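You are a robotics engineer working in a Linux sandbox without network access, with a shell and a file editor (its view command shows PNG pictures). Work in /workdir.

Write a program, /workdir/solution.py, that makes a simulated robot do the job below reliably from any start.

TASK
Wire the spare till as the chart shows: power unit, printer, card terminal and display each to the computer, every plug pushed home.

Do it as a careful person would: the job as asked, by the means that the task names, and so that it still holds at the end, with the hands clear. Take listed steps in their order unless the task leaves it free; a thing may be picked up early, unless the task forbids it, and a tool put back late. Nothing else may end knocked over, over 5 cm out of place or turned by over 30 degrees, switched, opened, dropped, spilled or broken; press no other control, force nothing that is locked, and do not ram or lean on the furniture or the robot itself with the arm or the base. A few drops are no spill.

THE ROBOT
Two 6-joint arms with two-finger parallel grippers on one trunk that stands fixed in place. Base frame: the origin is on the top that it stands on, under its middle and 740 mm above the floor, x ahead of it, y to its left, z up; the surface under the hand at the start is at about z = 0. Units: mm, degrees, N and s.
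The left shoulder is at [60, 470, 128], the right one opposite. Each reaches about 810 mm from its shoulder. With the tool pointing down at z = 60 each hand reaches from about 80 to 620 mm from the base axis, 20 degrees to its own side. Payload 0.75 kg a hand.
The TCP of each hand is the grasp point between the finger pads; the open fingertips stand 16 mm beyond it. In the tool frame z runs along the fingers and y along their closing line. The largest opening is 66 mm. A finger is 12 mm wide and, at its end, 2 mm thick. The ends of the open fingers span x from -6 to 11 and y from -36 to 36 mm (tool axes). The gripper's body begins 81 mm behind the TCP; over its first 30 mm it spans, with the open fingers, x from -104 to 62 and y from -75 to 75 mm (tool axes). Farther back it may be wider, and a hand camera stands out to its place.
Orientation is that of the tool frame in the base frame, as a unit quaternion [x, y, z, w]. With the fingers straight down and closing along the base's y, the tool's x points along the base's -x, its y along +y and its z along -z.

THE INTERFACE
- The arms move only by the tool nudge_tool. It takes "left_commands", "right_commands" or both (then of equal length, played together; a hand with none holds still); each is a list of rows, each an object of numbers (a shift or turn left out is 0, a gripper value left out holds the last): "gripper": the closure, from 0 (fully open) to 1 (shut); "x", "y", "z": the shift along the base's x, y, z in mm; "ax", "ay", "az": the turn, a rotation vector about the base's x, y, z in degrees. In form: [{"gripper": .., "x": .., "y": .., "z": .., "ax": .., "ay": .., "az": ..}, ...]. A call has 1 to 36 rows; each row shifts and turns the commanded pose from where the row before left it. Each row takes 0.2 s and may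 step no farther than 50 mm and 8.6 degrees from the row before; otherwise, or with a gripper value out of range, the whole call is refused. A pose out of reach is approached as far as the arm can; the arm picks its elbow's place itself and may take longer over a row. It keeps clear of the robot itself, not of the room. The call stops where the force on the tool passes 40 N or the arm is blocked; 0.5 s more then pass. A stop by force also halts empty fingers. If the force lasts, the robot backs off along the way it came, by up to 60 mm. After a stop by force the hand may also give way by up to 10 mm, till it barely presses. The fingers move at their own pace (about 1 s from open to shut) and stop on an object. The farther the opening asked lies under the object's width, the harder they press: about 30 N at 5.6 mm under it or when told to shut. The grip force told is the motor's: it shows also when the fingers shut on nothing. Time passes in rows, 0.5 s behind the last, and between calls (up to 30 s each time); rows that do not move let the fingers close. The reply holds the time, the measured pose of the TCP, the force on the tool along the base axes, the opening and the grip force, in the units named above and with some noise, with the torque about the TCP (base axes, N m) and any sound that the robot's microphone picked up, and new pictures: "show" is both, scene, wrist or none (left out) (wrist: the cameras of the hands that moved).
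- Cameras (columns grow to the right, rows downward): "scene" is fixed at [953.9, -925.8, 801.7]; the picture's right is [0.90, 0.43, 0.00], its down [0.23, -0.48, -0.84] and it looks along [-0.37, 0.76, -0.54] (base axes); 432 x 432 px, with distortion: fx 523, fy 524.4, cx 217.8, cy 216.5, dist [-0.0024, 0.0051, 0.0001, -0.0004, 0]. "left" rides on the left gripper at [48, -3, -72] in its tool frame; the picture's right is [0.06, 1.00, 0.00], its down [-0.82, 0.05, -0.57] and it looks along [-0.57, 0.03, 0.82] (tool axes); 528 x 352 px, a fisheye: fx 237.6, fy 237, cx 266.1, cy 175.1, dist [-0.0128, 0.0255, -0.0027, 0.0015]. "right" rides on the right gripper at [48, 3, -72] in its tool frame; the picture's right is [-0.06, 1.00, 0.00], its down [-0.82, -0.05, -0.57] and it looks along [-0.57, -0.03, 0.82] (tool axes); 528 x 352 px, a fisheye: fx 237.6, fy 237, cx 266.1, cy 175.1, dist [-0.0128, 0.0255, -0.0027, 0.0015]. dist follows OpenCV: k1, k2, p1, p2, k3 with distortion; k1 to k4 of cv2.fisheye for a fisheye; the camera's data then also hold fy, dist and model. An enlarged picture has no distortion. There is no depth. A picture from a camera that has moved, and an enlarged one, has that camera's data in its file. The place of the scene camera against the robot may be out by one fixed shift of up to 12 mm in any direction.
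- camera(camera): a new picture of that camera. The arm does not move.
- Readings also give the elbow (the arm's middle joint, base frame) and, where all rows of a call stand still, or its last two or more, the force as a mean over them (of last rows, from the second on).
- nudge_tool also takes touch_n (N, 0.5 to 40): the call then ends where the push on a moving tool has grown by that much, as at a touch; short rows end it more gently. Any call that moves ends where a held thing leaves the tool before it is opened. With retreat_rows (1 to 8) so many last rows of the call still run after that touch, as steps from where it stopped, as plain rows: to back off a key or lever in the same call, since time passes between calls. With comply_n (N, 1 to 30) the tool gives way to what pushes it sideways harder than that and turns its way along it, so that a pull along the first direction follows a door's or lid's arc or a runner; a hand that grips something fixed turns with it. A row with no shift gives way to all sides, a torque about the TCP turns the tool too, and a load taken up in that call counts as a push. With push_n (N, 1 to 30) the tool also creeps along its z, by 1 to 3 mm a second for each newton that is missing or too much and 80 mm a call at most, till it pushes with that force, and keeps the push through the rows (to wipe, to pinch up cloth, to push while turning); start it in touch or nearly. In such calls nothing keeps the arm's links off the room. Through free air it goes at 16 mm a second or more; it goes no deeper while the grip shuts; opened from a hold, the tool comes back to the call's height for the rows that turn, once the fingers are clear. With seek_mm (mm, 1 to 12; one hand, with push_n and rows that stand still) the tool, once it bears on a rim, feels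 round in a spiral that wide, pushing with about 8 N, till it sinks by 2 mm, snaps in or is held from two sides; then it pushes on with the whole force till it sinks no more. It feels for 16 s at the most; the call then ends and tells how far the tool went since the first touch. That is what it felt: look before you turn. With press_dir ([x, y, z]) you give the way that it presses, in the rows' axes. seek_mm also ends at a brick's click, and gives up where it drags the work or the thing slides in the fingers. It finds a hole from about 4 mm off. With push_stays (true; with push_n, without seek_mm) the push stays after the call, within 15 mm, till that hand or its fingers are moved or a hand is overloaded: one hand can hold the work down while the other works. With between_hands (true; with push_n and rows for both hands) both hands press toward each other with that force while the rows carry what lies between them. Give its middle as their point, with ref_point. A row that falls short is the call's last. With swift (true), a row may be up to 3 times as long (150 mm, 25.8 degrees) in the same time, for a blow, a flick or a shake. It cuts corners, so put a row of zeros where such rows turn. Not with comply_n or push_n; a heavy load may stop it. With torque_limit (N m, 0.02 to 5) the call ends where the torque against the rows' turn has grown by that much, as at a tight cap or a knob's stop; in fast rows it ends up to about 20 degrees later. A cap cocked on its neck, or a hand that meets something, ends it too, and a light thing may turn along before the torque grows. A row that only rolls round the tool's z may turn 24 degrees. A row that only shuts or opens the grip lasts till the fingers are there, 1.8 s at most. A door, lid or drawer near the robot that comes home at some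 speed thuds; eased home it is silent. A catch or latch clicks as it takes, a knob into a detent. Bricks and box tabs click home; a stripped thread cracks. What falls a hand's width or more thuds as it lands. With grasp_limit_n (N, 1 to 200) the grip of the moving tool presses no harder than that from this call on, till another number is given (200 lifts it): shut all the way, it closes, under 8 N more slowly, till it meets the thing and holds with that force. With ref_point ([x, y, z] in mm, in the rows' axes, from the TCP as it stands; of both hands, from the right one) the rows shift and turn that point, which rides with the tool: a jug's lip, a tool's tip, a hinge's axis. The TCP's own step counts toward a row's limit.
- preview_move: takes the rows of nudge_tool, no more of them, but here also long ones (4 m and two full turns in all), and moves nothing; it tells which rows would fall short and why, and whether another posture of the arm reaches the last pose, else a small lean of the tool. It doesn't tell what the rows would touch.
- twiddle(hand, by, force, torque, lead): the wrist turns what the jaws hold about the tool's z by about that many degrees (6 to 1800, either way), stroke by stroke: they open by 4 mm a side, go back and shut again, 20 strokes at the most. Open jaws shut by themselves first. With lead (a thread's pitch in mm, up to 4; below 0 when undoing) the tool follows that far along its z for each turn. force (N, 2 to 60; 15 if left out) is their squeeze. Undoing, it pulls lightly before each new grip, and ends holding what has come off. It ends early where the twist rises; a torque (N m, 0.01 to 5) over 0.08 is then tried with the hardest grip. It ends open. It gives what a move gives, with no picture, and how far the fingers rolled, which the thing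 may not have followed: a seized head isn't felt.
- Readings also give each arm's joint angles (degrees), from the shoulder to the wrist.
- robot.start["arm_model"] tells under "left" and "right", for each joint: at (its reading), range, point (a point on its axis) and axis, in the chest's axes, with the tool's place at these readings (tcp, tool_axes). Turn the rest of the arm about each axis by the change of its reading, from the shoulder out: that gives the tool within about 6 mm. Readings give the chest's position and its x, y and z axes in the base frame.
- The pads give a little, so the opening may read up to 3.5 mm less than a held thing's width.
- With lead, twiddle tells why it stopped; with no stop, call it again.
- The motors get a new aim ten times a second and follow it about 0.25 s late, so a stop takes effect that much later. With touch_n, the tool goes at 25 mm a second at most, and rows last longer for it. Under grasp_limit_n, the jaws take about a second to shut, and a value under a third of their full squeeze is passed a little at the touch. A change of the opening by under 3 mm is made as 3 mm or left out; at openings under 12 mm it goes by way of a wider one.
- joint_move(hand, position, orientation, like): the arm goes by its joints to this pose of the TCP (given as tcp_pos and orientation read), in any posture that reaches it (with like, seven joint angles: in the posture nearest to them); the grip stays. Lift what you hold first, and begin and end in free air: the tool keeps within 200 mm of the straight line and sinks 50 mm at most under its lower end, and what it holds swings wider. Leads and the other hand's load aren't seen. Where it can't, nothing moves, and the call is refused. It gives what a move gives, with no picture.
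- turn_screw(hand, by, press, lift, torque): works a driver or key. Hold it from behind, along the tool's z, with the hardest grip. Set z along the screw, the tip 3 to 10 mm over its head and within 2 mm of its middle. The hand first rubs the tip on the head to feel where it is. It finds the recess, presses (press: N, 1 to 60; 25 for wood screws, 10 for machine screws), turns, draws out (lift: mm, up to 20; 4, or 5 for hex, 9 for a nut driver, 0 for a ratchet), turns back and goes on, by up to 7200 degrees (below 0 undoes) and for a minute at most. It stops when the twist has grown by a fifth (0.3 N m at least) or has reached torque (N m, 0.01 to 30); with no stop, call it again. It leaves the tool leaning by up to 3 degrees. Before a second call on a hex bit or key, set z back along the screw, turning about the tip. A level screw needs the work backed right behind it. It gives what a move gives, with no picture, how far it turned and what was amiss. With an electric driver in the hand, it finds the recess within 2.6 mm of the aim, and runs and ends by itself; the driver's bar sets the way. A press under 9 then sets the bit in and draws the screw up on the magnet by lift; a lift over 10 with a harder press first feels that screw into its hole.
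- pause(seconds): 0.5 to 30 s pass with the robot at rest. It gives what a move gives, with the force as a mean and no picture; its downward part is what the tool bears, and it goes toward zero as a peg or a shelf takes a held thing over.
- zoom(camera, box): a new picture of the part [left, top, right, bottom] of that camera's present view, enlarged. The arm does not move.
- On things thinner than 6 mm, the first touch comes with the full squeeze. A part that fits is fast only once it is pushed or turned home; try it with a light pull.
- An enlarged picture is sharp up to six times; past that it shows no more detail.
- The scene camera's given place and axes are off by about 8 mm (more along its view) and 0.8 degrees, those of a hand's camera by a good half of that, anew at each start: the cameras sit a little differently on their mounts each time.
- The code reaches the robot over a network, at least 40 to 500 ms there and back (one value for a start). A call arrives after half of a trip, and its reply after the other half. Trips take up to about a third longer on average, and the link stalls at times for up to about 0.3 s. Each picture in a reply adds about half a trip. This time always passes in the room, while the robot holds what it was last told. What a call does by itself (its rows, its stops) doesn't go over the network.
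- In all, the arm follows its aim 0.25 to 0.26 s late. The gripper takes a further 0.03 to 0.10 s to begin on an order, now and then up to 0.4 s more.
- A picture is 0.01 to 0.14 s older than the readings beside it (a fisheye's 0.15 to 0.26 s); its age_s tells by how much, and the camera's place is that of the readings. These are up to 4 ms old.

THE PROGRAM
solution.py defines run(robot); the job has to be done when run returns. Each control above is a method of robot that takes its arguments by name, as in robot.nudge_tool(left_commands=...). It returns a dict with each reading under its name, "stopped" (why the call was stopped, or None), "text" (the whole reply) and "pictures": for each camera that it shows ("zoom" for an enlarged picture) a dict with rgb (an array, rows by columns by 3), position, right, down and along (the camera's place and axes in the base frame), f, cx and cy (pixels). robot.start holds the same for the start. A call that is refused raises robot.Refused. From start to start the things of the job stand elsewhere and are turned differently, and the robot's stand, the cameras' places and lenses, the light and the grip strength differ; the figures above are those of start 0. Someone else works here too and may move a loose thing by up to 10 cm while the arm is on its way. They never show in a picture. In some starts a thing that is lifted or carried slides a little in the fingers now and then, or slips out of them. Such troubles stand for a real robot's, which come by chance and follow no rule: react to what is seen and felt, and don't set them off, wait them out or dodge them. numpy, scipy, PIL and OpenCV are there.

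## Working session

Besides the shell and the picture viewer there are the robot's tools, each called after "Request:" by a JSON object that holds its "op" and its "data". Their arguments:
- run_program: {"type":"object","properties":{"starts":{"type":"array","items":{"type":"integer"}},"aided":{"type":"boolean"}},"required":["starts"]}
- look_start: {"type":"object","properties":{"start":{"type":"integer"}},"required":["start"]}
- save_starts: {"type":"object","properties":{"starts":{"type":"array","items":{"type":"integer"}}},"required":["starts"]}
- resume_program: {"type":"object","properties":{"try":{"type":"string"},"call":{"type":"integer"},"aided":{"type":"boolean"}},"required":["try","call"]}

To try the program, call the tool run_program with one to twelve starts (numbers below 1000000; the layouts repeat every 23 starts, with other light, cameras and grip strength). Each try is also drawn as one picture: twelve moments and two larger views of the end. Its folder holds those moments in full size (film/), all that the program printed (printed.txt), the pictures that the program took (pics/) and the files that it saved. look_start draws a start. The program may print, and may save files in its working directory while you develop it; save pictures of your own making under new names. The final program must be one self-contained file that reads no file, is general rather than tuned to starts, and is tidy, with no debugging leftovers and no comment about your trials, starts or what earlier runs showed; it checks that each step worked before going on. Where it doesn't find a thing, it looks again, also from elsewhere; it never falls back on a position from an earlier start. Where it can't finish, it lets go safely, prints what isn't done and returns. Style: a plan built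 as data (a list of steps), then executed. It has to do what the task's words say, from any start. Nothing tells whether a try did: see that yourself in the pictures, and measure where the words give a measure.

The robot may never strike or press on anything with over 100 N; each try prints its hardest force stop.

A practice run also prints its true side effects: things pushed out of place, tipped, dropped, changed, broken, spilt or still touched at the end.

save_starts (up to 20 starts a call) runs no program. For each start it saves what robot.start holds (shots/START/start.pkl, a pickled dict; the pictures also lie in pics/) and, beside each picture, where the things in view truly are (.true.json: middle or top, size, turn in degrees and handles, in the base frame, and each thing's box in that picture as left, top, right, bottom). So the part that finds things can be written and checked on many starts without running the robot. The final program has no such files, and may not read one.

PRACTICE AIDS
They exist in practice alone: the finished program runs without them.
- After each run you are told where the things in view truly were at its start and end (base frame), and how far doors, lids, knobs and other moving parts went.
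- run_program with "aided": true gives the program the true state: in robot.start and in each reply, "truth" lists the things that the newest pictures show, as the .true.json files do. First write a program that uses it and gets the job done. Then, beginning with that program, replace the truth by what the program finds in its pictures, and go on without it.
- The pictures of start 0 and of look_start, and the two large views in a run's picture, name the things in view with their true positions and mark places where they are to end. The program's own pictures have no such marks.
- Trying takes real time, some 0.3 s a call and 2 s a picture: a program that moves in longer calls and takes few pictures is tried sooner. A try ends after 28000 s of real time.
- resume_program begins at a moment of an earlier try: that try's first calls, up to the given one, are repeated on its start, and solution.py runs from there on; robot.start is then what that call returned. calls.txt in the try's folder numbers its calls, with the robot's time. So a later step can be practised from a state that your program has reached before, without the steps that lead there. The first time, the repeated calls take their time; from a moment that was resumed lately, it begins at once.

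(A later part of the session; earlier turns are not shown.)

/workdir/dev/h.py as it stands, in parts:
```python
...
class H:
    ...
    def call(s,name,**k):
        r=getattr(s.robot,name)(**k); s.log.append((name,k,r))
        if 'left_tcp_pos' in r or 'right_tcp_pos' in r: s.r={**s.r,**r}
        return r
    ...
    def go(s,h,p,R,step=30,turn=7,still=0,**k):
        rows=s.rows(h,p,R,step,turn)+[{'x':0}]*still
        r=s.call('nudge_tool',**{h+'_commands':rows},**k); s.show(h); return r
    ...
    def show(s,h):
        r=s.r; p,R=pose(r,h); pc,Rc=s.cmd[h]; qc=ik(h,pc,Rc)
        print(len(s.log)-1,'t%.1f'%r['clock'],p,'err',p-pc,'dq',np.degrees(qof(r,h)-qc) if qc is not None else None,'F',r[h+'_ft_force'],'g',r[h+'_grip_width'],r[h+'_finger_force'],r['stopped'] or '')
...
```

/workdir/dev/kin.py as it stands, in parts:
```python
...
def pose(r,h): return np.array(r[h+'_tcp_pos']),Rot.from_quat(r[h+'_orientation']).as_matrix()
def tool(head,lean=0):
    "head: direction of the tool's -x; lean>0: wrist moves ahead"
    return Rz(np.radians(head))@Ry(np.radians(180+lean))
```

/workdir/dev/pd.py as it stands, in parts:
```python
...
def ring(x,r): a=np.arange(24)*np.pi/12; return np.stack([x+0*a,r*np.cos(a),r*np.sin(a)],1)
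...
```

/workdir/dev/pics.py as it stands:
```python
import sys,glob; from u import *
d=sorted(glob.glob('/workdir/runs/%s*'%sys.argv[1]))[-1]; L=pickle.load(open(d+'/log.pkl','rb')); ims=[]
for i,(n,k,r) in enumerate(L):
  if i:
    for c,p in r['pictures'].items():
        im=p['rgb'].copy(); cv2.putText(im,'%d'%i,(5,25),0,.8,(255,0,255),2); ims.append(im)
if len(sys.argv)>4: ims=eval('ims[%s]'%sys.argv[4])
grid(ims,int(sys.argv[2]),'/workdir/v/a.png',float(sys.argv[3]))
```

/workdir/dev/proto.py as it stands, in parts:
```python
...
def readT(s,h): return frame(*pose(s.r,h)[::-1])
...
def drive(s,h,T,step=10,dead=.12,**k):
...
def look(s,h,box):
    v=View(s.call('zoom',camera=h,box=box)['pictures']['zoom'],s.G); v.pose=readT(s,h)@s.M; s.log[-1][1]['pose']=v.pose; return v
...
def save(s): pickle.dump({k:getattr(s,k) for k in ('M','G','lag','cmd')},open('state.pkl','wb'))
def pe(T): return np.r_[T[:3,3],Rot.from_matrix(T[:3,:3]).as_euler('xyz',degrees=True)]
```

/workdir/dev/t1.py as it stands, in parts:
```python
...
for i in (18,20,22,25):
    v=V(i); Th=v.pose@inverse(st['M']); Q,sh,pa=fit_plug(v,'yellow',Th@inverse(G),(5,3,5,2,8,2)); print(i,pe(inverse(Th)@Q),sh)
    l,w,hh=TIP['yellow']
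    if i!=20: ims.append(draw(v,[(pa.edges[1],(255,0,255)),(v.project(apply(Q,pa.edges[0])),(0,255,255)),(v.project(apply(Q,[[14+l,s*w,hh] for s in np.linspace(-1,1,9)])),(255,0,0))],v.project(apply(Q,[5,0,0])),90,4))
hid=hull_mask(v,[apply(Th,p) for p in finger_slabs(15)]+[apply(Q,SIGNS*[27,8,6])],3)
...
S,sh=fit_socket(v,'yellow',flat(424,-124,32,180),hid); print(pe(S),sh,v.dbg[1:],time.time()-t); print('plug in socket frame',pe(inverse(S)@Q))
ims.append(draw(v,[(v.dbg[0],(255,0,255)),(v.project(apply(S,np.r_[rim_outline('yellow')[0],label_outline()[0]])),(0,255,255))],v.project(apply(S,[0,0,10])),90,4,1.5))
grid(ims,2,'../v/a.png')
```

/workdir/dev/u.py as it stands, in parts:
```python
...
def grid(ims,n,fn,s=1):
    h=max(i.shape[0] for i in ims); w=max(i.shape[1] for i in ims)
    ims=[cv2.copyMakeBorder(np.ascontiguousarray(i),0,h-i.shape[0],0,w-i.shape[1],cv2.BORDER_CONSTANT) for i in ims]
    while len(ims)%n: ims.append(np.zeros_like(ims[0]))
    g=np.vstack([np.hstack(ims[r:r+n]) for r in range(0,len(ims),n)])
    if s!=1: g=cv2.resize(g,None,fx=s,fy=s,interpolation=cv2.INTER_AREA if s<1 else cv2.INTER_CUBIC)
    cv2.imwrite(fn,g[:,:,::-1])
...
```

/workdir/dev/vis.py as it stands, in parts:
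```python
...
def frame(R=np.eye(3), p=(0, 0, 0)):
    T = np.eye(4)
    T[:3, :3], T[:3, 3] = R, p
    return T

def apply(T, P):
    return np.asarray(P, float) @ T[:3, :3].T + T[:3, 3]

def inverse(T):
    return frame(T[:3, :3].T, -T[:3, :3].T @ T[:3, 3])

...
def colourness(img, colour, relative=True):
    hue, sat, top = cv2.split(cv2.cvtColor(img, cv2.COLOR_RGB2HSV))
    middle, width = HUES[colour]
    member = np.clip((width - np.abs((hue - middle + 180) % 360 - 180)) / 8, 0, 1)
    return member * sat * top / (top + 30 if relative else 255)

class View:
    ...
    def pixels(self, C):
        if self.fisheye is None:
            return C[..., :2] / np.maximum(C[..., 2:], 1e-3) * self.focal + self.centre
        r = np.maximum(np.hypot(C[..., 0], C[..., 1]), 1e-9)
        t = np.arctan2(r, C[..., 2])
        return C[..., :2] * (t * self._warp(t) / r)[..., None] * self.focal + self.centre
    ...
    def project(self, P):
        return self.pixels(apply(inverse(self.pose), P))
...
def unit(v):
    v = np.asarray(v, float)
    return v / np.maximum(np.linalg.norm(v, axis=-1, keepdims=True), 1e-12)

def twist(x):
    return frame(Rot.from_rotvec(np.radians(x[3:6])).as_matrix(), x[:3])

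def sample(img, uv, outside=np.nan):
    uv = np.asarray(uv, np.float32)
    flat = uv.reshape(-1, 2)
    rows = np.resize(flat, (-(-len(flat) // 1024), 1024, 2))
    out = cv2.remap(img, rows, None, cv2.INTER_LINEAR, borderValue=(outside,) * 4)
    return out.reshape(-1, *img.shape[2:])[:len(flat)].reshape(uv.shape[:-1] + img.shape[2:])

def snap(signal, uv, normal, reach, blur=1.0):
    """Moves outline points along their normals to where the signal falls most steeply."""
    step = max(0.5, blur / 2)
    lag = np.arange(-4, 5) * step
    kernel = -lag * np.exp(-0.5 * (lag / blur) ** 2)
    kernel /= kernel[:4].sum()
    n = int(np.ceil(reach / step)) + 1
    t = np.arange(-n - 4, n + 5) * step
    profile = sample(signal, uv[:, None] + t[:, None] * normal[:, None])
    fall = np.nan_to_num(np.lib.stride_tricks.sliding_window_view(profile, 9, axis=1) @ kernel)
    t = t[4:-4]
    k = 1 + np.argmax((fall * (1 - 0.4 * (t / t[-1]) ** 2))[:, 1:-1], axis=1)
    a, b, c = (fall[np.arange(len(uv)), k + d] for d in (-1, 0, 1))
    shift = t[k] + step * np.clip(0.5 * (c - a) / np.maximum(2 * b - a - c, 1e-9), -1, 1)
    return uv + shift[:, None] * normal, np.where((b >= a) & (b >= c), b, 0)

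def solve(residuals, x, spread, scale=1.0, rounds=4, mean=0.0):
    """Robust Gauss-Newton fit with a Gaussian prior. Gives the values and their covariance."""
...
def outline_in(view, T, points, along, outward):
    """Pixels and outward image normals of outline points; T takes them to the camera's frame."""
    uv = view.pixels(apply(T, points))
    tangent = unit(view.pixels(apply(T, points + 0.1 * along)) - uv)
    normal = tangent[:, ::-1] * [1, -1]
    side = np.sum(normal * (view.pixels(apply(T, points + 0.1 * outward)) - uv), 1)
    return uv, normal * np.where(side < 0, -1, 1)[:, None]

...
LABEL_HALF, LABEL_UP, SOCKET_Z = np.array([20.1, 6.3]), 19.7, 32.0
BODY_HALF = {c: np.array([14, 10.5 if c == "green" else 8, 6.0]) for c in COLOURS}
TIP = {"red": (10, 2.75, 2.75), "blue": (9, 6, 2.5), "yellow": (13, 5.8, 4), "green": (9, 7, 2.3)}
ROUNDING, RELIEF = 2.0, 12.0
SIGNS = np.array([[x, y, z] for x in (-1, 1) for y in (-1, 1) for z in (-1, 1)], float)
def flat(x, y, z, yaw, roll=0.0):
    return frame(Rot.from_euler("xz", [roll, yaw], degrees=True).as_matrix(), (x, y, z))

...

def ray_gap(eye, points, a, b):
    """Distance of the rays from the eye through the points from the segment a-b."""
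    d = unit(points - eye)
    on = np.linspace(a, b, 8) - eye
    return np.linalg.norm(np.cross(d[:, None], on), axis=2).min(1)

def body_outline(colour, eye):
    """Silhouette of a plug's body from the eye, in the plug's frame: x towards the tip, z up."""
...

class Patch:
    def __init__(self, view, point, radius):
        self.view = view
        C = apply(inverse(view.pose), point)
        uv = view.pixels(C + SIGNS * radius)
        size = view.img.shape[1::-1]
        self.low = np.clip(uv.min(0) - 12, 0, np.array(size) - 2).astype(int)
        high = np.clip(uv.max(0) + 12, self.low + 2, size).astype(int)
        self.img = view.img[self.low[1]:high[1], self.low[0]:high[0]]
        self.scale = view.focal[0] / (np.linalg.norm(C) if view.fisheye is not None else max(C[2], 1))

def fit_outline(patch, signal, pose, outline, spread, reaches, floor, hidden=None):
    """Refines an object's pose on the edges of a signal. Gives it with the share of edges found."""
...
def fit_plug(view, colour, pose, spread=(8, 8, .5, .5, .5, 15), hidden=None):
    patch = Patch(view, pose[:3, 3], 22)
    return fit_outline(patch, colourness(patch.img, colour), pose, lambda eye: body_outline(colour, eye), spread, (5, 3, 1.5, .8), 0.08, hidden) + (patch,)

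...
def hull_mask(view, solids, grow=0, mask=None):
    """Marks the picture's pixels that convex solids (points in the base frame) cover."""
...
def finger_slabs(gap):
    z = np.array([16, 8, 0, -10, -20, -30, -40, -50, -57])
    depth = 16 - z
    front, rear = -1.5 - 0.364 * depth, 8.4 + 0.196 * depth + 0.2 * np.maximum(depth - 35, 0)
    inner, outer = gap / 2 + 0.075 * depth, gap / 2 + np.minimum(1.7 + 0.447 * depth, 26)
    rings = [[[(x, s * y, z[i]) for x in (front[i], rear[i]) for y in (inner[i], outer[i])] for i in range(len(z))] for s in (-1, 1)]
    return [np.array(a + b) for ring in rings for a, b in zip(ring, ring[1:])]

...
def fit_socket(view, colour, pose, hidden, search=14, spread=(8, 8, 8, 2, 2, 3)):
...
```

View /workdir/v/a.png

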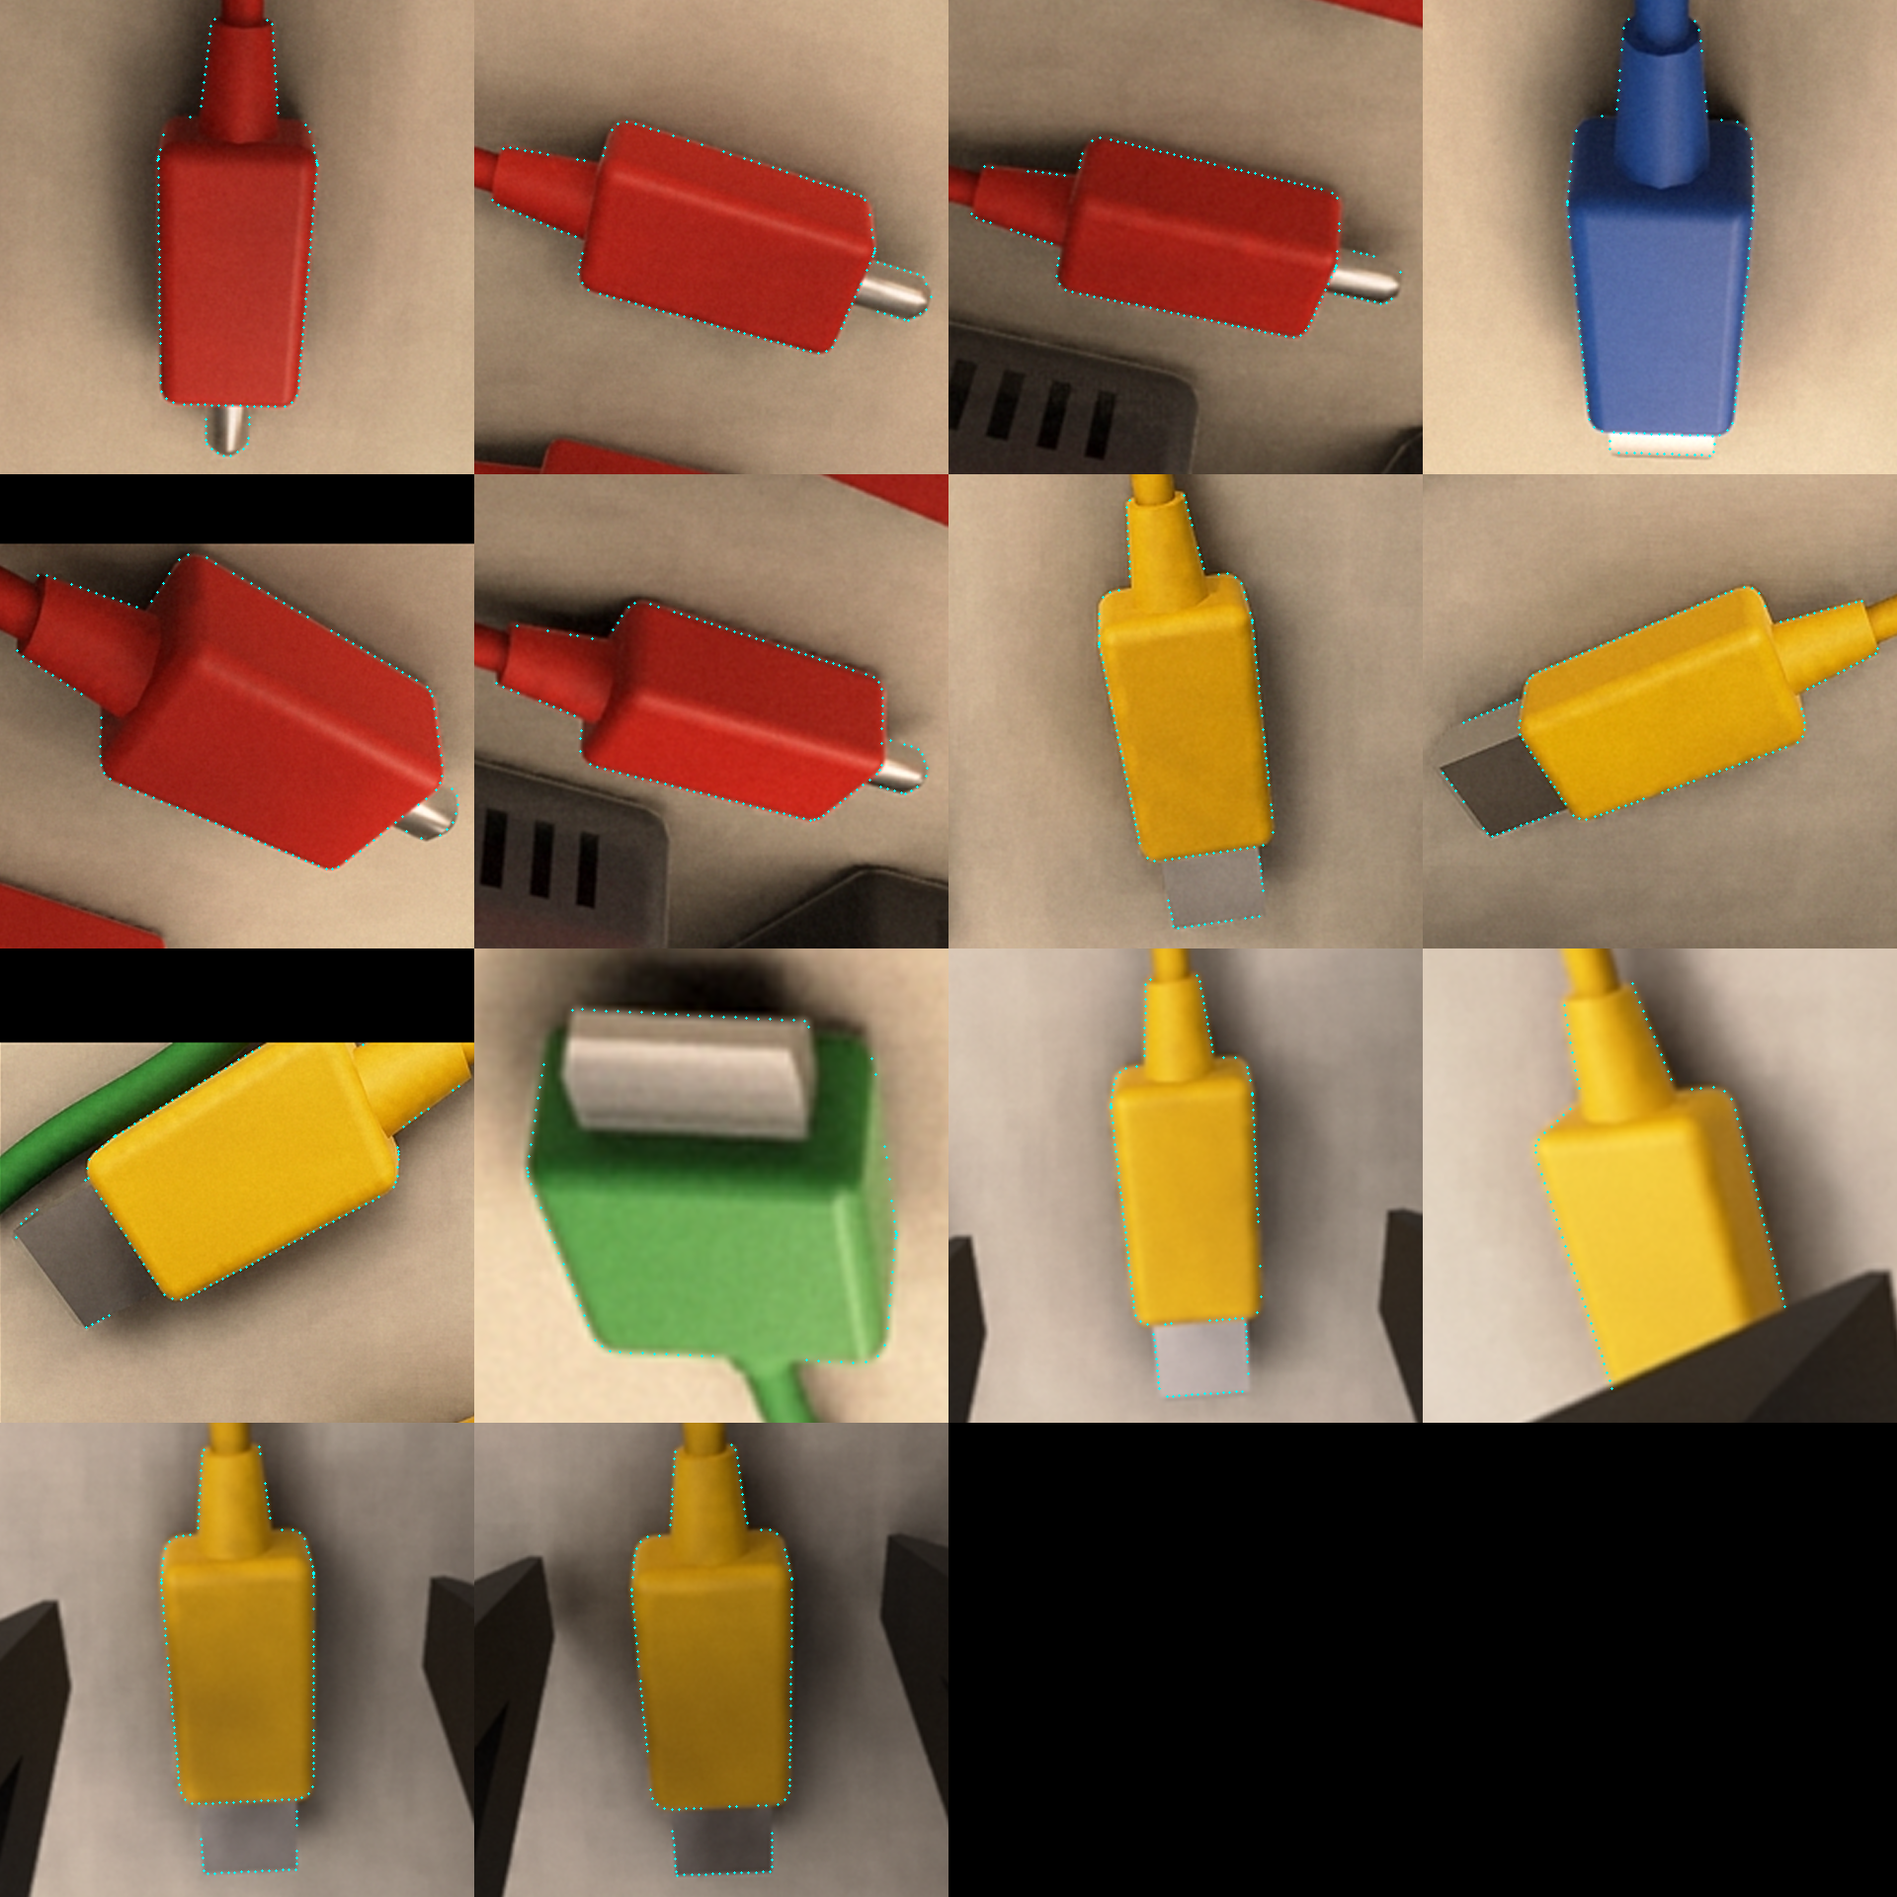

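```bash
cd /workdir/dev; python - <<'E'
s=open('vis.py').read()
s=s.replace('np.array([14, 10.5 if','np.array([15, 10.5 if').replace('ROUNDING, RELIEF = 2.0, 12.0','ROUNDING, RELIEF, CHAMFER = 1.85, 10.0, 1.65')
s=s.replace('TIP = {"red": (10, 2.75, 2.75), "blue": (9, 6, 2.5), "yellow": (13, 5.8, 4), "green": (9, 7, 2.3)}','TIP = {"red": (9.6, 2.72, 2.72), "blue": (9, 6, 2.25), "yellow": (13, 5.87, 4), "green": (9, 7, 2.25)}')
a=s.index('def ray_gap'); b=s.index('class Patch')
s=s[:a]+'''def ring(x, radius):
    a = np.arange(16) * np.pi / 8
    return np.stack([x + 0 * a, radius * np.cos(a), radius * np.sin(a)], 1)

def plug_solids(colour):
    """Body, strain relief, tip and the start of the cord, each as corners and a rounding."""
    half, (length, w, h) = BODY_HALF[colour], TIP[colour]
    tip = [ring(half[0] + x, w - less) if colour == "red" else SIGNS[:4] * [0, w - less, h - less] + [half[0] + x, 0, 0]
           for x, less in ((0, 0), (length - CHAMFER, 0), (length, CHAMFER))]
    tail = -half[0] - RELIEF
    return [(SIGNS * (half - ROUNDING), ROUNDING), (np.r_[ring(-half[0], 4.17), ring(tail, 2.93)], 0),
            (np.concatenate(tip), 0), (np.r_[ring(tail, 1.7), ring(tail - 12, 2.2)], 0)]

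def plug_outline(colour, eye, parts=3):
    """Silhouette of a plug from the eye, in the plug's frame: x towards the tip, z up."""
    axis = unit(-eye)
    side = unit(np.cross(axis, [0.9, 0.4, 0.01]))
    def seen(points):
        local = (points - eye) @ np.array([side, np.cross(axis, side), axis]).T
        return (np.linalg.norm(eye) * local[:, :2] / local[:, 2:]).astype(np.float32)
    hulls = [(corners[cv2.convexHull(seen(corners), returnPoints=False)[:, 0]], rounding) for corners, rounding in plug_solids(colour)]
    pieces = []
    for k, (hull, rounding) in enumerate(hulls[:parts]):
        closed = np.r_[hull, hull[:1]]
        run = np.r_[0, np.cumsum(np.linalg.norm(np.diff(seen(closed), axis=0), axis=1))]
        share, i = np.modf(np.interp(np.arange(0.4, run[-1] - 0.01, 0.8), run, np.arange(len(run))))
        a, b = closed[i.astype(int)], closed[i.astype(int) + 1]
        outward = unit(np.cross(a - eye, b - eye))
        outward *= np.sign(np.sum(outward * (a - hull.mean(0)), 1, keepdims=True))
        points = a + share[:, None] * (b - a) + rounding * outward
        others = [other for m, other in enumerate(hulls) if m != k and (k, m, eye[0] < 15) != (0, 2, True)]
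        free = np.all([[cv2.pointPolygonTest(polygon, p, True) < -0.7 - grow for p in seen(points).tolist()] for polygon, grow in ((seen(h), r) for h, r in others)], 0)
        pieces.append(np.stack([points, unit(b - a), outward])[:, free])
    return np.concatenate(pieces, 1)

'''+s[b:]
s=s.replace("lambda eye: body_outline(colour, eye), spread, (5, 3, 1.5, .8), 0.08, hidden)","lambda eye: plug_outline(colour, eye, 2), spread, (5, 3, 1.5, .8), 0.04, hidden)").replace("fit_outline(patch, colourness(patch.img, colour), pose","fit_outline(patch, colourness(patch.img, colour, False), pose")
s=s.replace("""    t = t[4:-4]
    k = 1""","""    fall = np.linalg.norm(fall, axis=2) if fall.ndim == 3 else fall
    t = t[4:-4]
    k = 1""")
s+='''
def refine_plug(view, colour, pose, spread, hidden=None):
    to_camera = inverse(view.pose) @ pose
    D = inverse(pose) @ fit_plug(view, colour, pose, spread, hidden)[0]
    x = np.r_[D[:3, 3], Rot.from_matrix(D[:3, :3]).as_rotvec(degrees=True)]
    for reach in (4, 2.5, 2):
        T = to_camera @ twist(x)
        E = plug_outline(colour, inverse(T)[:3, 3])
        uv, normal = outline_in(view, T, *E)
        found, strength = snap(view.img, uv, normal, reach, 0.8)
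        shown = np.ones(len(uv), bool) if hidden is None else sample(hidden, found, 1) == 0
        good = (strength > 18) & shown
        def residuals(x):
            return np.sum((view.pixels(apply(to_camera @ twist(x), E[0][good])) - found[good]) * normal[good], 1)
        x, cov = solve(residuals, x, spread, 0.2 * reach, 2)
    view.dbg = (found[good], np.sqrt(np.diag(cov)), np.median(np.abs(residuals(x))), E[0][good])
    return pose @ twist(x), np.sum(np.abs(residuals(x)) < 0.8) / max(1, shown.sum())
'''
open('vis.py','w').write(s)
s=open('t1.py').read()
s=s.replace("Q,sh,pa=fit_plug(v,'yellow',Th@inverse(G),(5,3,5,2,8,2)); print(i,pe(inverse(Th)@Q),sh)","hid=hull_mask(v,[apply(Th,p) for p in finger_slabs(14.7 if i>18 else 36)],1); Q,sh=refine_plug(v,'yellow',Th@inverse(G),(5,3,5,2,8,2),hid); print(i,pe(inverse(Th)@Q),sh,v.dbg[1:3])").replace("pa.edges[1]","v.dbg[0]").replace("pa.edges[0]","v.dbg[3]")
open('t1.py','w').write(s)
E
python t1.py
cat >> proto.py <<'E'
def load(s,run):
    for k,v in pickle.load(open(f'/workdir/runs/{run}/state.pkl','rb')).items(): setattr(s,k,v)
def measure(s,h,c,Hp,S,search=14):
    v=look(s,h,[146,72,386,312]); Th=readT(s,h); hid=hull_mask(v,[apply(Th,p) for p in finger_slabs(s.r[h+'_grip_width'])],1)
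    Q,sh=refine_plug(v,c,Th@Hp,(5,3,5,2,8,2),hid)
    hid=hull_mask(v,[apply(Th,p) for p in finger_slabs(s.r[h+'_grip_width'])]+[apply(Q,SIGNS*BODY_HALF[c]),apply(Q,plug_solids(c)[2][0])],3); sh2=-1
    if search: S,sh2=fit_socket(v,c,S,hid,search)
    print('   held',pe(inverse(Th)@Q),'%.2f'%sh,'socket',pe(S),'%.2f'%sh2,'tip',pe(inverse(S)@Q@frame(p=[15+TIP[c][0],0,0])))
    return inverse(Th)@Q,S
def notes(r): return [l for l in r['text'].split('\n') if not l.startswith(('left_','right_','chest','clock','left joints','right joints'))]
E
cat > ../solution.py <<'E'
import sys; sys.path.insert(0,'/workdir/dev')
from proto import *
@wrap
def run(s):
    h='right'; c='yellow'; load(s,'012_start19')
    Hp=inverse(frame(p=[-7,0,-4])@frame(tool(0,0))@frame(p=[-3.5,0,-16])); S=flat(424,-124,32,180)
    Hp,S=measure(s,h,c,Hp,S)
    for d in (14,8,8,4):
        drive(s,h,S@frame(p=[-28-d,0,0])@inverse(Hp),4); Hp,S=measure(s,h,c,Hp,S,4)
    print(pe(inverse(S)@readT(s,h)@Hp))
    r=s.call('nudge_tool',right_commands=[{'x':0}]*5,push_n=25,seek_mm=4,press_dir=S[:3,0].tolist()); s.show(h); print(notes(r))
    measure(s,h,c,Hp,S,0)
    r=s.call('zoom',camera='scene',box=[150,200,250,300]); print([t for t in r['truth'] if 'yellow plug' in str(t)])
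    save(s)
E
```

```text
18 [  -5.36   -0.39   12.29 -179.52    1.19  179.98] 0.9424460431654677 (array([0.06, 0.02, 0.09, 0.31, 0.17, 0.05]), np.float64(0.1513424391178075))
20 [  -5.58   -0.02   11.82 -179.45    1.19 -179.91] 0.9183673469387755 (array([0.09, 0.02, 0.14, 0.49, 0.21, 0.07]), np.float64(0.13237549940916413))
22 [  -5.82   -0.02   12.07 -179.63    1.18 -179.93] 0.9207920792079208 (array([0.09, 0.02, 0.13, 0.5 , 0.21, 0.07]), np.float64(0.09487157443525795))
25 [  -5.52   -0.02   12.17  179.55    4.25 -179.72] 0.8333333333333334 (array([0.07, 0.02, 0.12, 0.5 , 0.21, 0.09]), np.float64(0.1620790799032611))
[ 422.83 -127.93   37.06   -2.16   -0.2  -177.8 ] 0.8888888888888888 (array([0.25, 0.02, 0.2 , 0.38, 0.31, 0.65]), np.float64(0.24162193217280598), np.float32(1.4351199)) 0.032659053802490234
plug in socket frame [-48.49   0.27  -7.7    2.14  -1.19  -2.89]
```

Request:
{"op": "resume_program", "data": {"try": "012_start19", "call": 27, "aided": true}}

```text
start 19: the program ran to its end; ended at 52 s after 12 calls; force stops 0; side effects: spare yellow lead b is still touched; picture: runs/013_start19/film.png
truly, at the start (base frame, mm): red lead middle [504.0, 1.0, 3.0]; red plug middle [531.0, -128.0, 6.0], turned -179.0 degrees; red plug middle [483.0, -129.0, 6.0], turned -179.0 degrees; blue lead middle [626.0, -25.0, 3.0]; blue plug middle [644.0, -156.0, 6.0], turned 177.0 degrees; blue plug middle [596.0, -154.0, 6.0], turned 177.0 degrees; yellow lead middle [479.0, -373.0, 3.0]; yellow plug middle [525.0, -250.0, 6.0], turned -15.0 degrees; yellow plug middle [479.0, -238.0, 6.0], turned -15.0 degrees; green lead middle [602.0, -451.0, 3.0]; green plug middle [611.0, -319.0, 6.0], turned 7.0 degrees; green plug middle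 [563.0, -325.0, 6.0], turned 7.0 degrees; wiring chart middle [191.0, -36.0, 210.0], turned 95.0 degrees
truly, at the end (base frame, mm): red lead middle [504.0, 1.0, 3.0]; red plug middle [531.0, -128.0, 6.0], turned -179.0 degrees; red plug middle [483.0, -129.0, 6.0], turned -179.0 degrees; blue lead middle [626.0, -25.0, 3.0]; blue plug middle [644.0, -156.0, 6.0], turned 177.0 degrees; blue plug middle [596.0, -154.0, 6.0], turned 178.0 degrees; yellow lead middle [499.0, -245.0, 12.0]; yellow plug middle [577.0, -182.0, 6.0], turned -12.0 degrees; yellow plug middle [446.0, -125.0, 39.0], turned 89.0 degrees; green lead middle [602.0, -451.0, 3.0]; green plug middle [611.0, -319.0, 6.0], turned 7.0 degrees; green plug middle [563.0, -325.0, 6.0], turned 7.0 degrees; wiring chart middle [191.0, -36.0, 210.0], turned 95.0 degrees
```

```bash
cd /workdir/dev; cut -c1-330 ../runs/013_start19/printed.txt; python pics.py 013 4 .6
```

```text
   held [  -5.48   -0.02   12.06  179.39    4.14 -179.75] 0.84 socket [ 423.07 -127.76   37.37   -2.2    -0.04 -178.2 ] 0.92 tip [-20.61  -1.35  -7.45   2.03  -1.25  -2.58]
2 t29.1 d [ 0.1  -3.63  5.05  0.82 -3.83 -2.51] e [-0.2   2.41 -0.57 -0.16  0.59  0.36] miss [ 0.84 -0.86 -1.36] [-0.16 -0.07 -0.07] [8.8, 8.2, -1.2] 
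   held [  -5.43   -0.03   12.02  179.81    4.13 -179.77] 0.92 socket [ 422.49 -127.42   36.76   -1.83   -0.47 -177.67] 0.94 tip [-15.41   1.48  -0.5    0.21   0.39  -0.43]
4 t30.7 d [ 0.48 -0.93  1.58  0.42 -0.49 -0.06] e [-0.11  2.09 -0.04 -0.15  0.13  0.44] miss [-0.72 -0.07 -0.19] [0.12 0.16 0.08] [9.4, 7.8, -0.8] 
   held [  -5.79    0.02   12.74 -179.91    7.68 -179.75] 0.82 socket [ 422.64 -126.98   36.04   -1.8     2.21 -177.7 ] 0.69 tip [-6.94  0.43  1.1   0.13 -6.07 -0.16]
6 t32.3 d [ 1.53 -3.33  5.95 -4.48 -7.23  3.34] e [-0.04  2.13 -0.05  0.26  0.33 -0.29] miss [-1.51  0.39 -0.47] [ 0.02 -0.22 -0.29] [9.6, 8.9, -1.2] 
   held [  -5.91    0.05   12.99 -179.53    8.69 -179.77] 0.84 socket [ 422.75 -127.67   35.33   -1.55    1.19 -177.73] 0.69 tip [-6.3  -0.96  0.74  0.15 -0.21  0.38]
8 t33.6 d [ 0.1  -0.59  1.2  -0.13 -0.82  0.61] e [-0.03  2.25 -0.45  0.28  0.62 -0.17] miss [ 0.88 -0.12  0.7 ] [-0.03 -0.09  0.18] [6.9, 7.8, -0.2] 
   held [  -5.8     0.02   12.71 -179.8     6.94 -179.79] 0.79 socket [ 422.77 -127.46   35.26   -1.24    1.36 -177.57] 0.64 tip [-4.91  0.24  0.24 -0.57  1.5  -0.35]
[-32.9    0.41   0.97  -0.57   1.5   -0.35]
10 t51.7 [ 447.6 -127.7   51.4] err [-13.8   -2.32 -17.81] dq [ 2.06 -0.66  4.93 -3.97 -3.58  6.8 ] F [15.9, -1.7, 8.6] g 15.2 33.0 
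['the right tool went since the first touch: [-6.8, 4.8, -0.8]']
   held [  -4.69    0.16   13.07 -179.43   16.99  179.14] 0.71 socket [ 422.77 -127.46   35.26   -1.24    1.36 -177.57] -1.00 tip [ 4.58  0.02  4.24  0.3  -4.96 -1.85]
[{'name': 'yellow plug', 'centre': [577.0, -182.0, 6.0], 'size': [16.0, 12.0, 53.0], 'yaw': -12.0, 'tilt': 90, 'foot_top_z': [0.0, 12.0]}, {'name': 'yellow plug', 'centre': [446.0, -125.0, 39.0], 'size': [16.0, 12.0, 53.0], 'yaw': 89.0, 'tilt': 83, 'foot_top_z': [30.0, 48.0]}]
                                                                                                                                                                                                                                                                                                                                          
```

View /workdir/v/a.png

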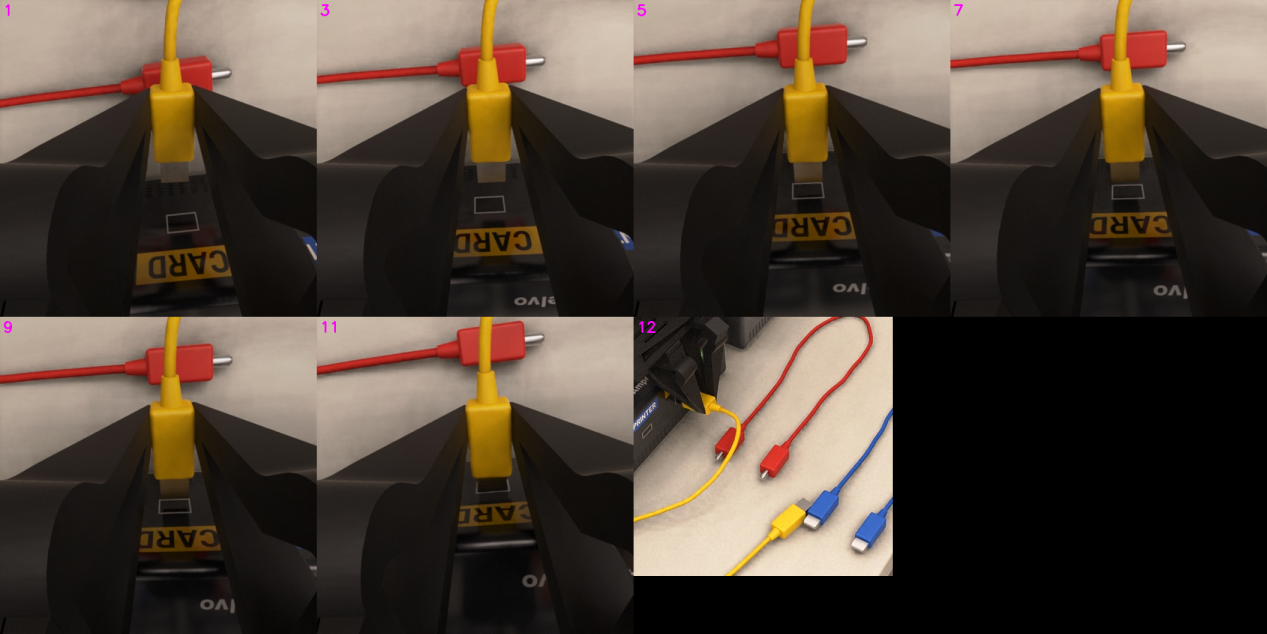

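```bash
cd /workdir/dev; cat > t2.py <<'E'
from u import *; from proto import *
import vis
st=pickle.load(open('../runs/012_start19/state.pkl','rb'))
def draw(v,sets,c,r,k=5,gain=1):
    x0,y0=(np.array(c)-r).astype(int); im=cv2.resize(cv2.convertScaleAbs(v.rgb[y0:y0+2*r,x0+r//2:x0+2*r-r//2],alpha=gain),None,fx=k,fy=k,interpolation=cv2.INTER_CUBIC)
    for P,col in sets:
        for p in P: cv2.circle(im,tuple(((p-[x0+r//2,y0]+.5)*k).astype(int)),1,col,-1)
    return im
G=frame(p=[-7,0,-4])@frame(tool(0,0))@frame(p=[-3.5,0,-16]); ims=[]
po=vis.plug_outline; vis.plug_outline=lambda c,e,p=2:po(c,e,2)
for run,I in (('012',(20,22,25)),('013',(3,5,7,9,11))):
  L=pickle.load(open(f'../runs/{run}_start19/log.pkl','rb'))
  for i in I:
    v=View(L[i][2]['pictures']['zoom'],st['G']); v.pose=L[i][1]['pose']; Th=v.pose@inverse(st['M'])
    hid=hull_mask(v,[apply(Th,p) for p in finger_slabs(14.7)],1); Q,sh=refine_plug(v,'yellow',Th@inverse(G),(5,3,5,2,8,2),hid)
    print(i,pe(inverse(Th)@Q),'%.2f'%sh,v.dbg[1][4].round(2),pe(Q@frame(p=[1.5,0,0])),[(t['centre'],t['yaw'],t['tilt'],t['foot_top_z']) for t in L[i][2]['truth'] if t['name']=='yellow plug' and t['centre'][0]<500])
    if i in (22,25,9,11): ims.append(draw(v,[(v.dbg[0],(255,0,255)),(v.project(apply(Q,v.dbg[3])),(0,255,255))],v.project(apply(Q,[0,0,0])),130,3,1.4))
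grid(ims,4,'../v/a.png')
E
python t2.py
```

```text
20 [  -5.85    0.01   12.49 -179.48    4.66 -179.86] 0.93 0.9 [ 477.3  -236.88    5.74    1.67   -4.69   76.85] [([479.0, -237.0, 6.0], -15.0, 90, [0.0, 12.0])]
22 [  -6.16   -0.     12.94 -179.83    5.7  -179.81] 0.86 0.97 [ 474.4  -238.55   43.06    2.     -5.24   76.73] [([476.0, -239.0, 44.0], -15.0, 89, [37.0, 50.0])]
25 [  -5.71   -0.     12.59  179.53    6.4  -179.7 ] 0.90 0.94 [ 469.61 -126.05   28.85   -0.03   -3.64  179.32] [([472.0, -124.0, 29.0], 87.0, 90, [23.0, 35.0])]
3 [  -5.59   -0.     12.41 -179.63    6.21 -179.78] 0.77 0.96 [ 464.3  -127.41   35.69   -1.06   -2.18 -178.05] [([466.0, -126.0, 35.0], 90.0, 89, [29.0, 42.0])]
5 [  -5.86    0.07   12.85 -178.85    7.65 -179.88] 0.86 1.24 [ 455.9  -126.15   35.5    -0.62   -3.83 -177.53] [([458.0, -125.0, 36.0], 90.0, 89, [29.0, 42.0])]
7 [  -5.85    0.02   12.85  179.87    7.92 -179.72] 0.83 1.1 [ 455.48 -125.24   36.81   -2.      1.76 -177.41] [([457.0, -123.0, 38.0], 91.0, 83, [28.0, 47.0])]
9 [  -5.88    0.03   12.87 -179.94    7.73 -179.78] 0.85 1.26 [ 454.08 -126.56   36.77   -1.96    2.06 -177.93] [([456.0, -124.0, 38.0], 90.0, 83, [28.0, 47.0])]
11 [  -4.73    0.2    12.93 -178.62   13.69  179.01] 0.80 1.38 [ 444.47 -127.49   37.74   -0.15   -0.34 -179.28] [([446.0, -125.0, 39.0], 89.0, 83, [30.0, 48.0])]
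```

View /workdir/v/a.png

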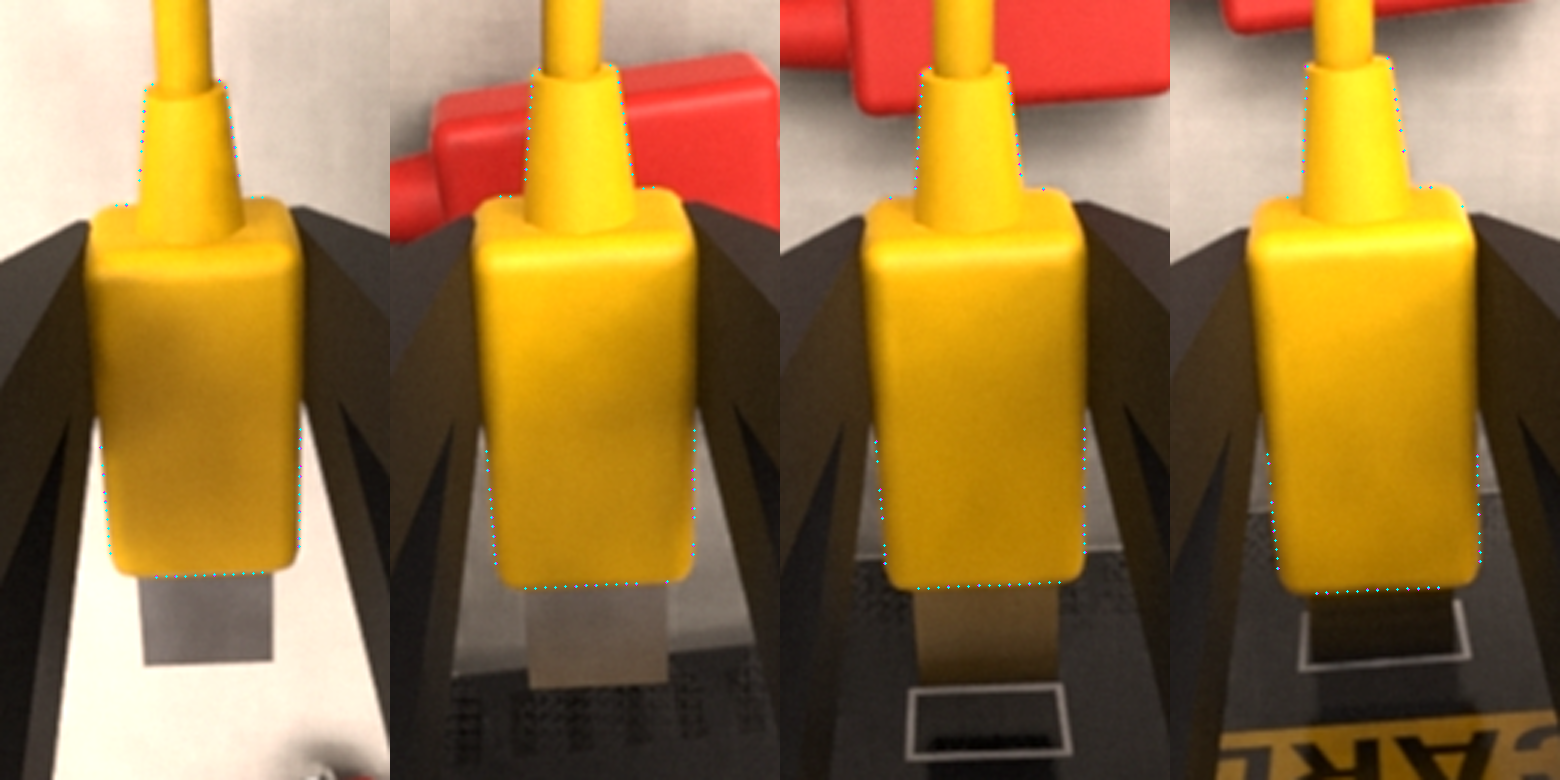

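```bash
cd /workdir/dev; cat >> proto.py <<'E'
def tr(r,c): return [(t['centre'],t['yaw'],t['tilt']) for t in r['truth'] if t['name']==c+' plug']
E
cat > ../solution.py <<'E'
import sys; sys.path.insert(0,'/workdir/dev')
from proto import *
@wrap
def run(s):
    h='right'; c='yellow'; load(s,'012_start19')
    Hp=inverse(frame(p=[-7,0,-4])@frame(tool(0,0))@frame(p=[-3.5,0,-16])); S=flat(424,-124,32,180)
    Hp,S=measure(s,h,c,Hp,S); R=S[:3,:3].copy()
    for d in (14,8,3):
        drive(s,h,S@frame(p=[-28-d,0,0])@inverse(Hp),4); _,S=measure(s,h,c,Hp,S,4); S[:3,:3]=R; print('  TIP',pe(inverse(S)@readT(s,h)@Hp@frame(p=[28,0,0])),tr(s.log[-1][2],c)[-1])
    p,R=s.cmd[h]
    for k in range(1,11):
        r=s.go(h,p+S[:3,0]*5*k,R,step=2.5,still=2); print('  TIP',pe(inverse(S)@readT(s,h)@Hp@frame(p=[28,0,0])),r[h+'_ft_torque'],notes(r))
        measure(s,h,c,Hp,S,0); print('   ',tr(s.log[-1][2],c)[-1])
        if r['stopped']: break
    r=s.call('zoom',camera='scene',box=[150,200,250,300])
    save(s)
E
```

```text
(no output)
```

Request:
{"op": "resume_program", "data": {"try": "012_start19", "call": 27, "aided": true}}

```text
start 19: the program ran to its end; ended at 41 s after 18 calls; force stops 1, the hardest at 40 N; side effects: spare yellow lead b is still touched; picture: runs/014_start19/film.png
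truly, at the start (base frame, mm): red lead middle [504.0, 1.0, 3.0]; red plug middle [531.0, -128.0, 6.0], turned -179.0 degrees; red plug middle [483.0, -129.0, 6.0], turned -179.0 degrees; blue lead middle [626.0, -25.0, 3.0]; blue plug middle [644.0, -156.0, 6.0], turned 177.0 degrees; blue plug middle [596.0, -154.0, 6.0], turned 177.0 degrees; yellow lead middle [479.0, -373.0, 3.0]; yellow plug middle [525.0, -250.0, 6.0], turned -15.0 degrees; yellow plug middle [479.0, -238.0, 6.0], turned -15.0 degrees; green lead middle [602.0, -451.0, 3.0]; green plug middle [611.0, -319.0, 6.0], turned 7.0 degrees; green plug middle [563.0, -325.0, 6.0], turned 7.0 degrees; wiring chart middle [191.0, -36.0, 210.0], turned 95.0 degrees
truly, at the end (base frame, mm): red lead middle [504.0, 1.0, 3.0]; red plug middle [531.0, -128.0, 6.0], turned -179.0 degrees; red plug middle [483.0, -129.0, 6.0], turned -179.0 degrees; blue lead middle [626.0, -25.0, 3.0]; blue plug middle [644.0, -156.0, 6.0], turned 177.0 degrees; blue plug middle [596.0, -154.0, 6.0], turned 178.0 degrees; yellow lead middle [498.0, -245.0, 9.0]; yellow plug middle [577.0, -183.0, 6.0], turned -12.0 degrees; yellow plug middle [444.0, -125.0, 36.0], turned 88.0 degrees; green lead middle [602.0, -451.0, 3.0]; green plug middle [611.0, -319.0, 6.0], turned 7.0 degrees; green plug middle [563.0, -325.0, 6.0], turned 7.0 degrees; wiring chart middle [191.0, -36.0, 210.0], turned 95.0 degrees
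```

```bash
cd /workdir/dev; cut -c1-200 ../runs/014_start19/printed.txt | sed 's/socket.*-1.00.*//'; python pics.py 014 5 .5 '4:'
```

```text
   held [  -5.49   -0.01   12.04  179.86    4.07 -179.77] 0.78 socket [ 423.1  -127.75   37.38   -2.18   -0.74 -177.72] 0.81 tip [-20.67  -1.17  -7.21   2.43  -0.46  -3.01]
2 t29.1 d [-0.22 -3.28  4.51  1.76 -3.33 -3.54] e [ 0.16  2.36 -0.42 -0.12  0.33  0.24] miss [ 0.04  0.42 -1.67] [-0.02  0.03 -0.33] [9.2, 8.0, -0.7] 
   held [  -5.4    -0.02   11.98  179.88    4.1  -179.79] 0.93 socket [ 422.47 -127.24   36.81   -1.81   -1.04 -177.5 ] 0.89 tip [-14.78   0.41  -0.94  -0.31   0.3    0.14]
  TIP [-14.69   0.36  -1.1    0.05   0.03   0.33] ([465.0, -124.0, 34.0], 90.0, 89)
4 t30.7 d [ 0.45 -1.18  1.89  0.   -0.7   0.78] e [-0.09  2.24 -0.31 -0.07  0.26 -0.3 ] miss [-0.53  0.55  0.02] [ 0.09  0.03 -0.32] [8.6, 7.4, -1.4] 
   held [  -5.83    0.03   12.85 -179.64    8.26 -179.78] 0.89 socket [ 422.64 -126.74   36.34   -1.97    2.07 -177.14] 0.64 tip [-7.16  0.22  1.33  0.24 -6.94 -0.33]
  TIP [-7.3   0.08  0.46 -0.07  0.03  0.33] ([458.0, -124.0, 36.0], 90.0, 89)
6 t32.3 d [ 0.31 -0.63  1.22 -0.08 -0.5   0.67] e [ 0.01  2.19 -0.09 -0.14  0.2   0.16] miss [-1.41  0.35 -0.68] [-0.04 -0.08  0.25] [9.3, 7.4, -0.9] 
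   held [  -5.81    0.07   13.17 -179.27   12.01 -179.84] 0.66 socket [ 423.28 -126.69   36.48   -3.28    1.52 -179.3 ] 0.42 tip [ -1.06  -0.44   1.86   1.99 -10.36   1.09]
  TIP [-0.96 -0.49 -0.81  0.02 -0.08 -0.25] ([452.0, -124.0, 35.0], 90.0, 90)
8 t34.1 [ 454.2 -126.6   48.2] err [  0.18  -3.2  -19.21] dq [-0.29  2.32 -0.41 -0.07  0.27  0.15] F [11.0, 9.0, -1.5] g 14.7 33.4 
  TIP [ 1.86  0.36 -0.27 -0.11  0.05 -0.59] [-0.1, 0.17, -0.06] []
   held [  -5.79   -0.01   12.36  179.54    9.38 -179.78] 0.78 
    ([450.0, -125.0, 35.0], 89.0, 92)
10 t35.6 [ 450.8 -126.5   48.5] err [  1.78  -2.9  -18.98] dq [-0.25  2.21 -0.18 -0.23 -0.36  0.87] F [12.9, 10.1, -4.9] g 14.7 33.2 
  TIP [ 5.17 -0.32 -0.23 -0.36  0.4  -1.26] [0.01, -0.1, -0.12] []
   held [  -5.54   -0.1    12.61  178.04   19.38 -179.27] 0.62 
    ([446.0, -125.0, 36.0], 89.0, 91)
12 t37.4 [ 449.1 -126.9   48.6] err [  5.08  -3.1  -18.94] dq [-0.52  2.29 -0.21 -0.29 -1.    0.98] F [19.4, 14.7, -5.2] g 14.7 33.1 
  TIP [ 6.75 -0.27 -0.47 -0.83  0.98 -1.58] [-0.09, -0.04, -0.15] []
   held [  -5.66   -0.06   12.65  179.34   17.15 -179.48] 0.74 
    ([444.0, -125.0, 36.0], 88.0, 91)
14 t39.0 [ 448.8 -127.4   49.1] err [  9.77  -3.4  -18.51] dq [-0.89  2.46 -0.61 -0.44 -1.47  1.09] F [25.1, 20.5, -8.2] g 15.0 33.4 
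  TIP [ 6.94 -0.04 -0.28 -1.08  1.56 -1.91] [-0.2, -0.14, -0.25] []
   held [  -5.75   -0.11   12.74  179.78   14.94 -179.15] 0.70 
    ([444.0, -125.0, 36.0], 88.0, 90)
16 t40.6 [ 448.6 -127.5   49.3] err [ 14.57  -3.3  -18.37] dq [-1.17  2.71 -0.98 -0.5  -1.95  0.69] F [-1.8, -1.2, -2.4] g 15.0 32.9 stopped in row 5 (right hand): the force on the tool passed its lim
  TIP [ 7.01  0.05 -0.4  -1.42  2.14 -1.78] [-0.06, -0.14, 0.01] ['stops so far: 1, the hardest at 40 N', 'stopped in row 5 (right hand): the force on the tool passed its limit at 40 N (the readings a
   held [  -5.69   -0.12   12.73  179.51   14.07 -178.78] 0.69 
    ([444.0, -125.0, 36.0], 88.0, 89)
                                                                                                                                                                                                        
```

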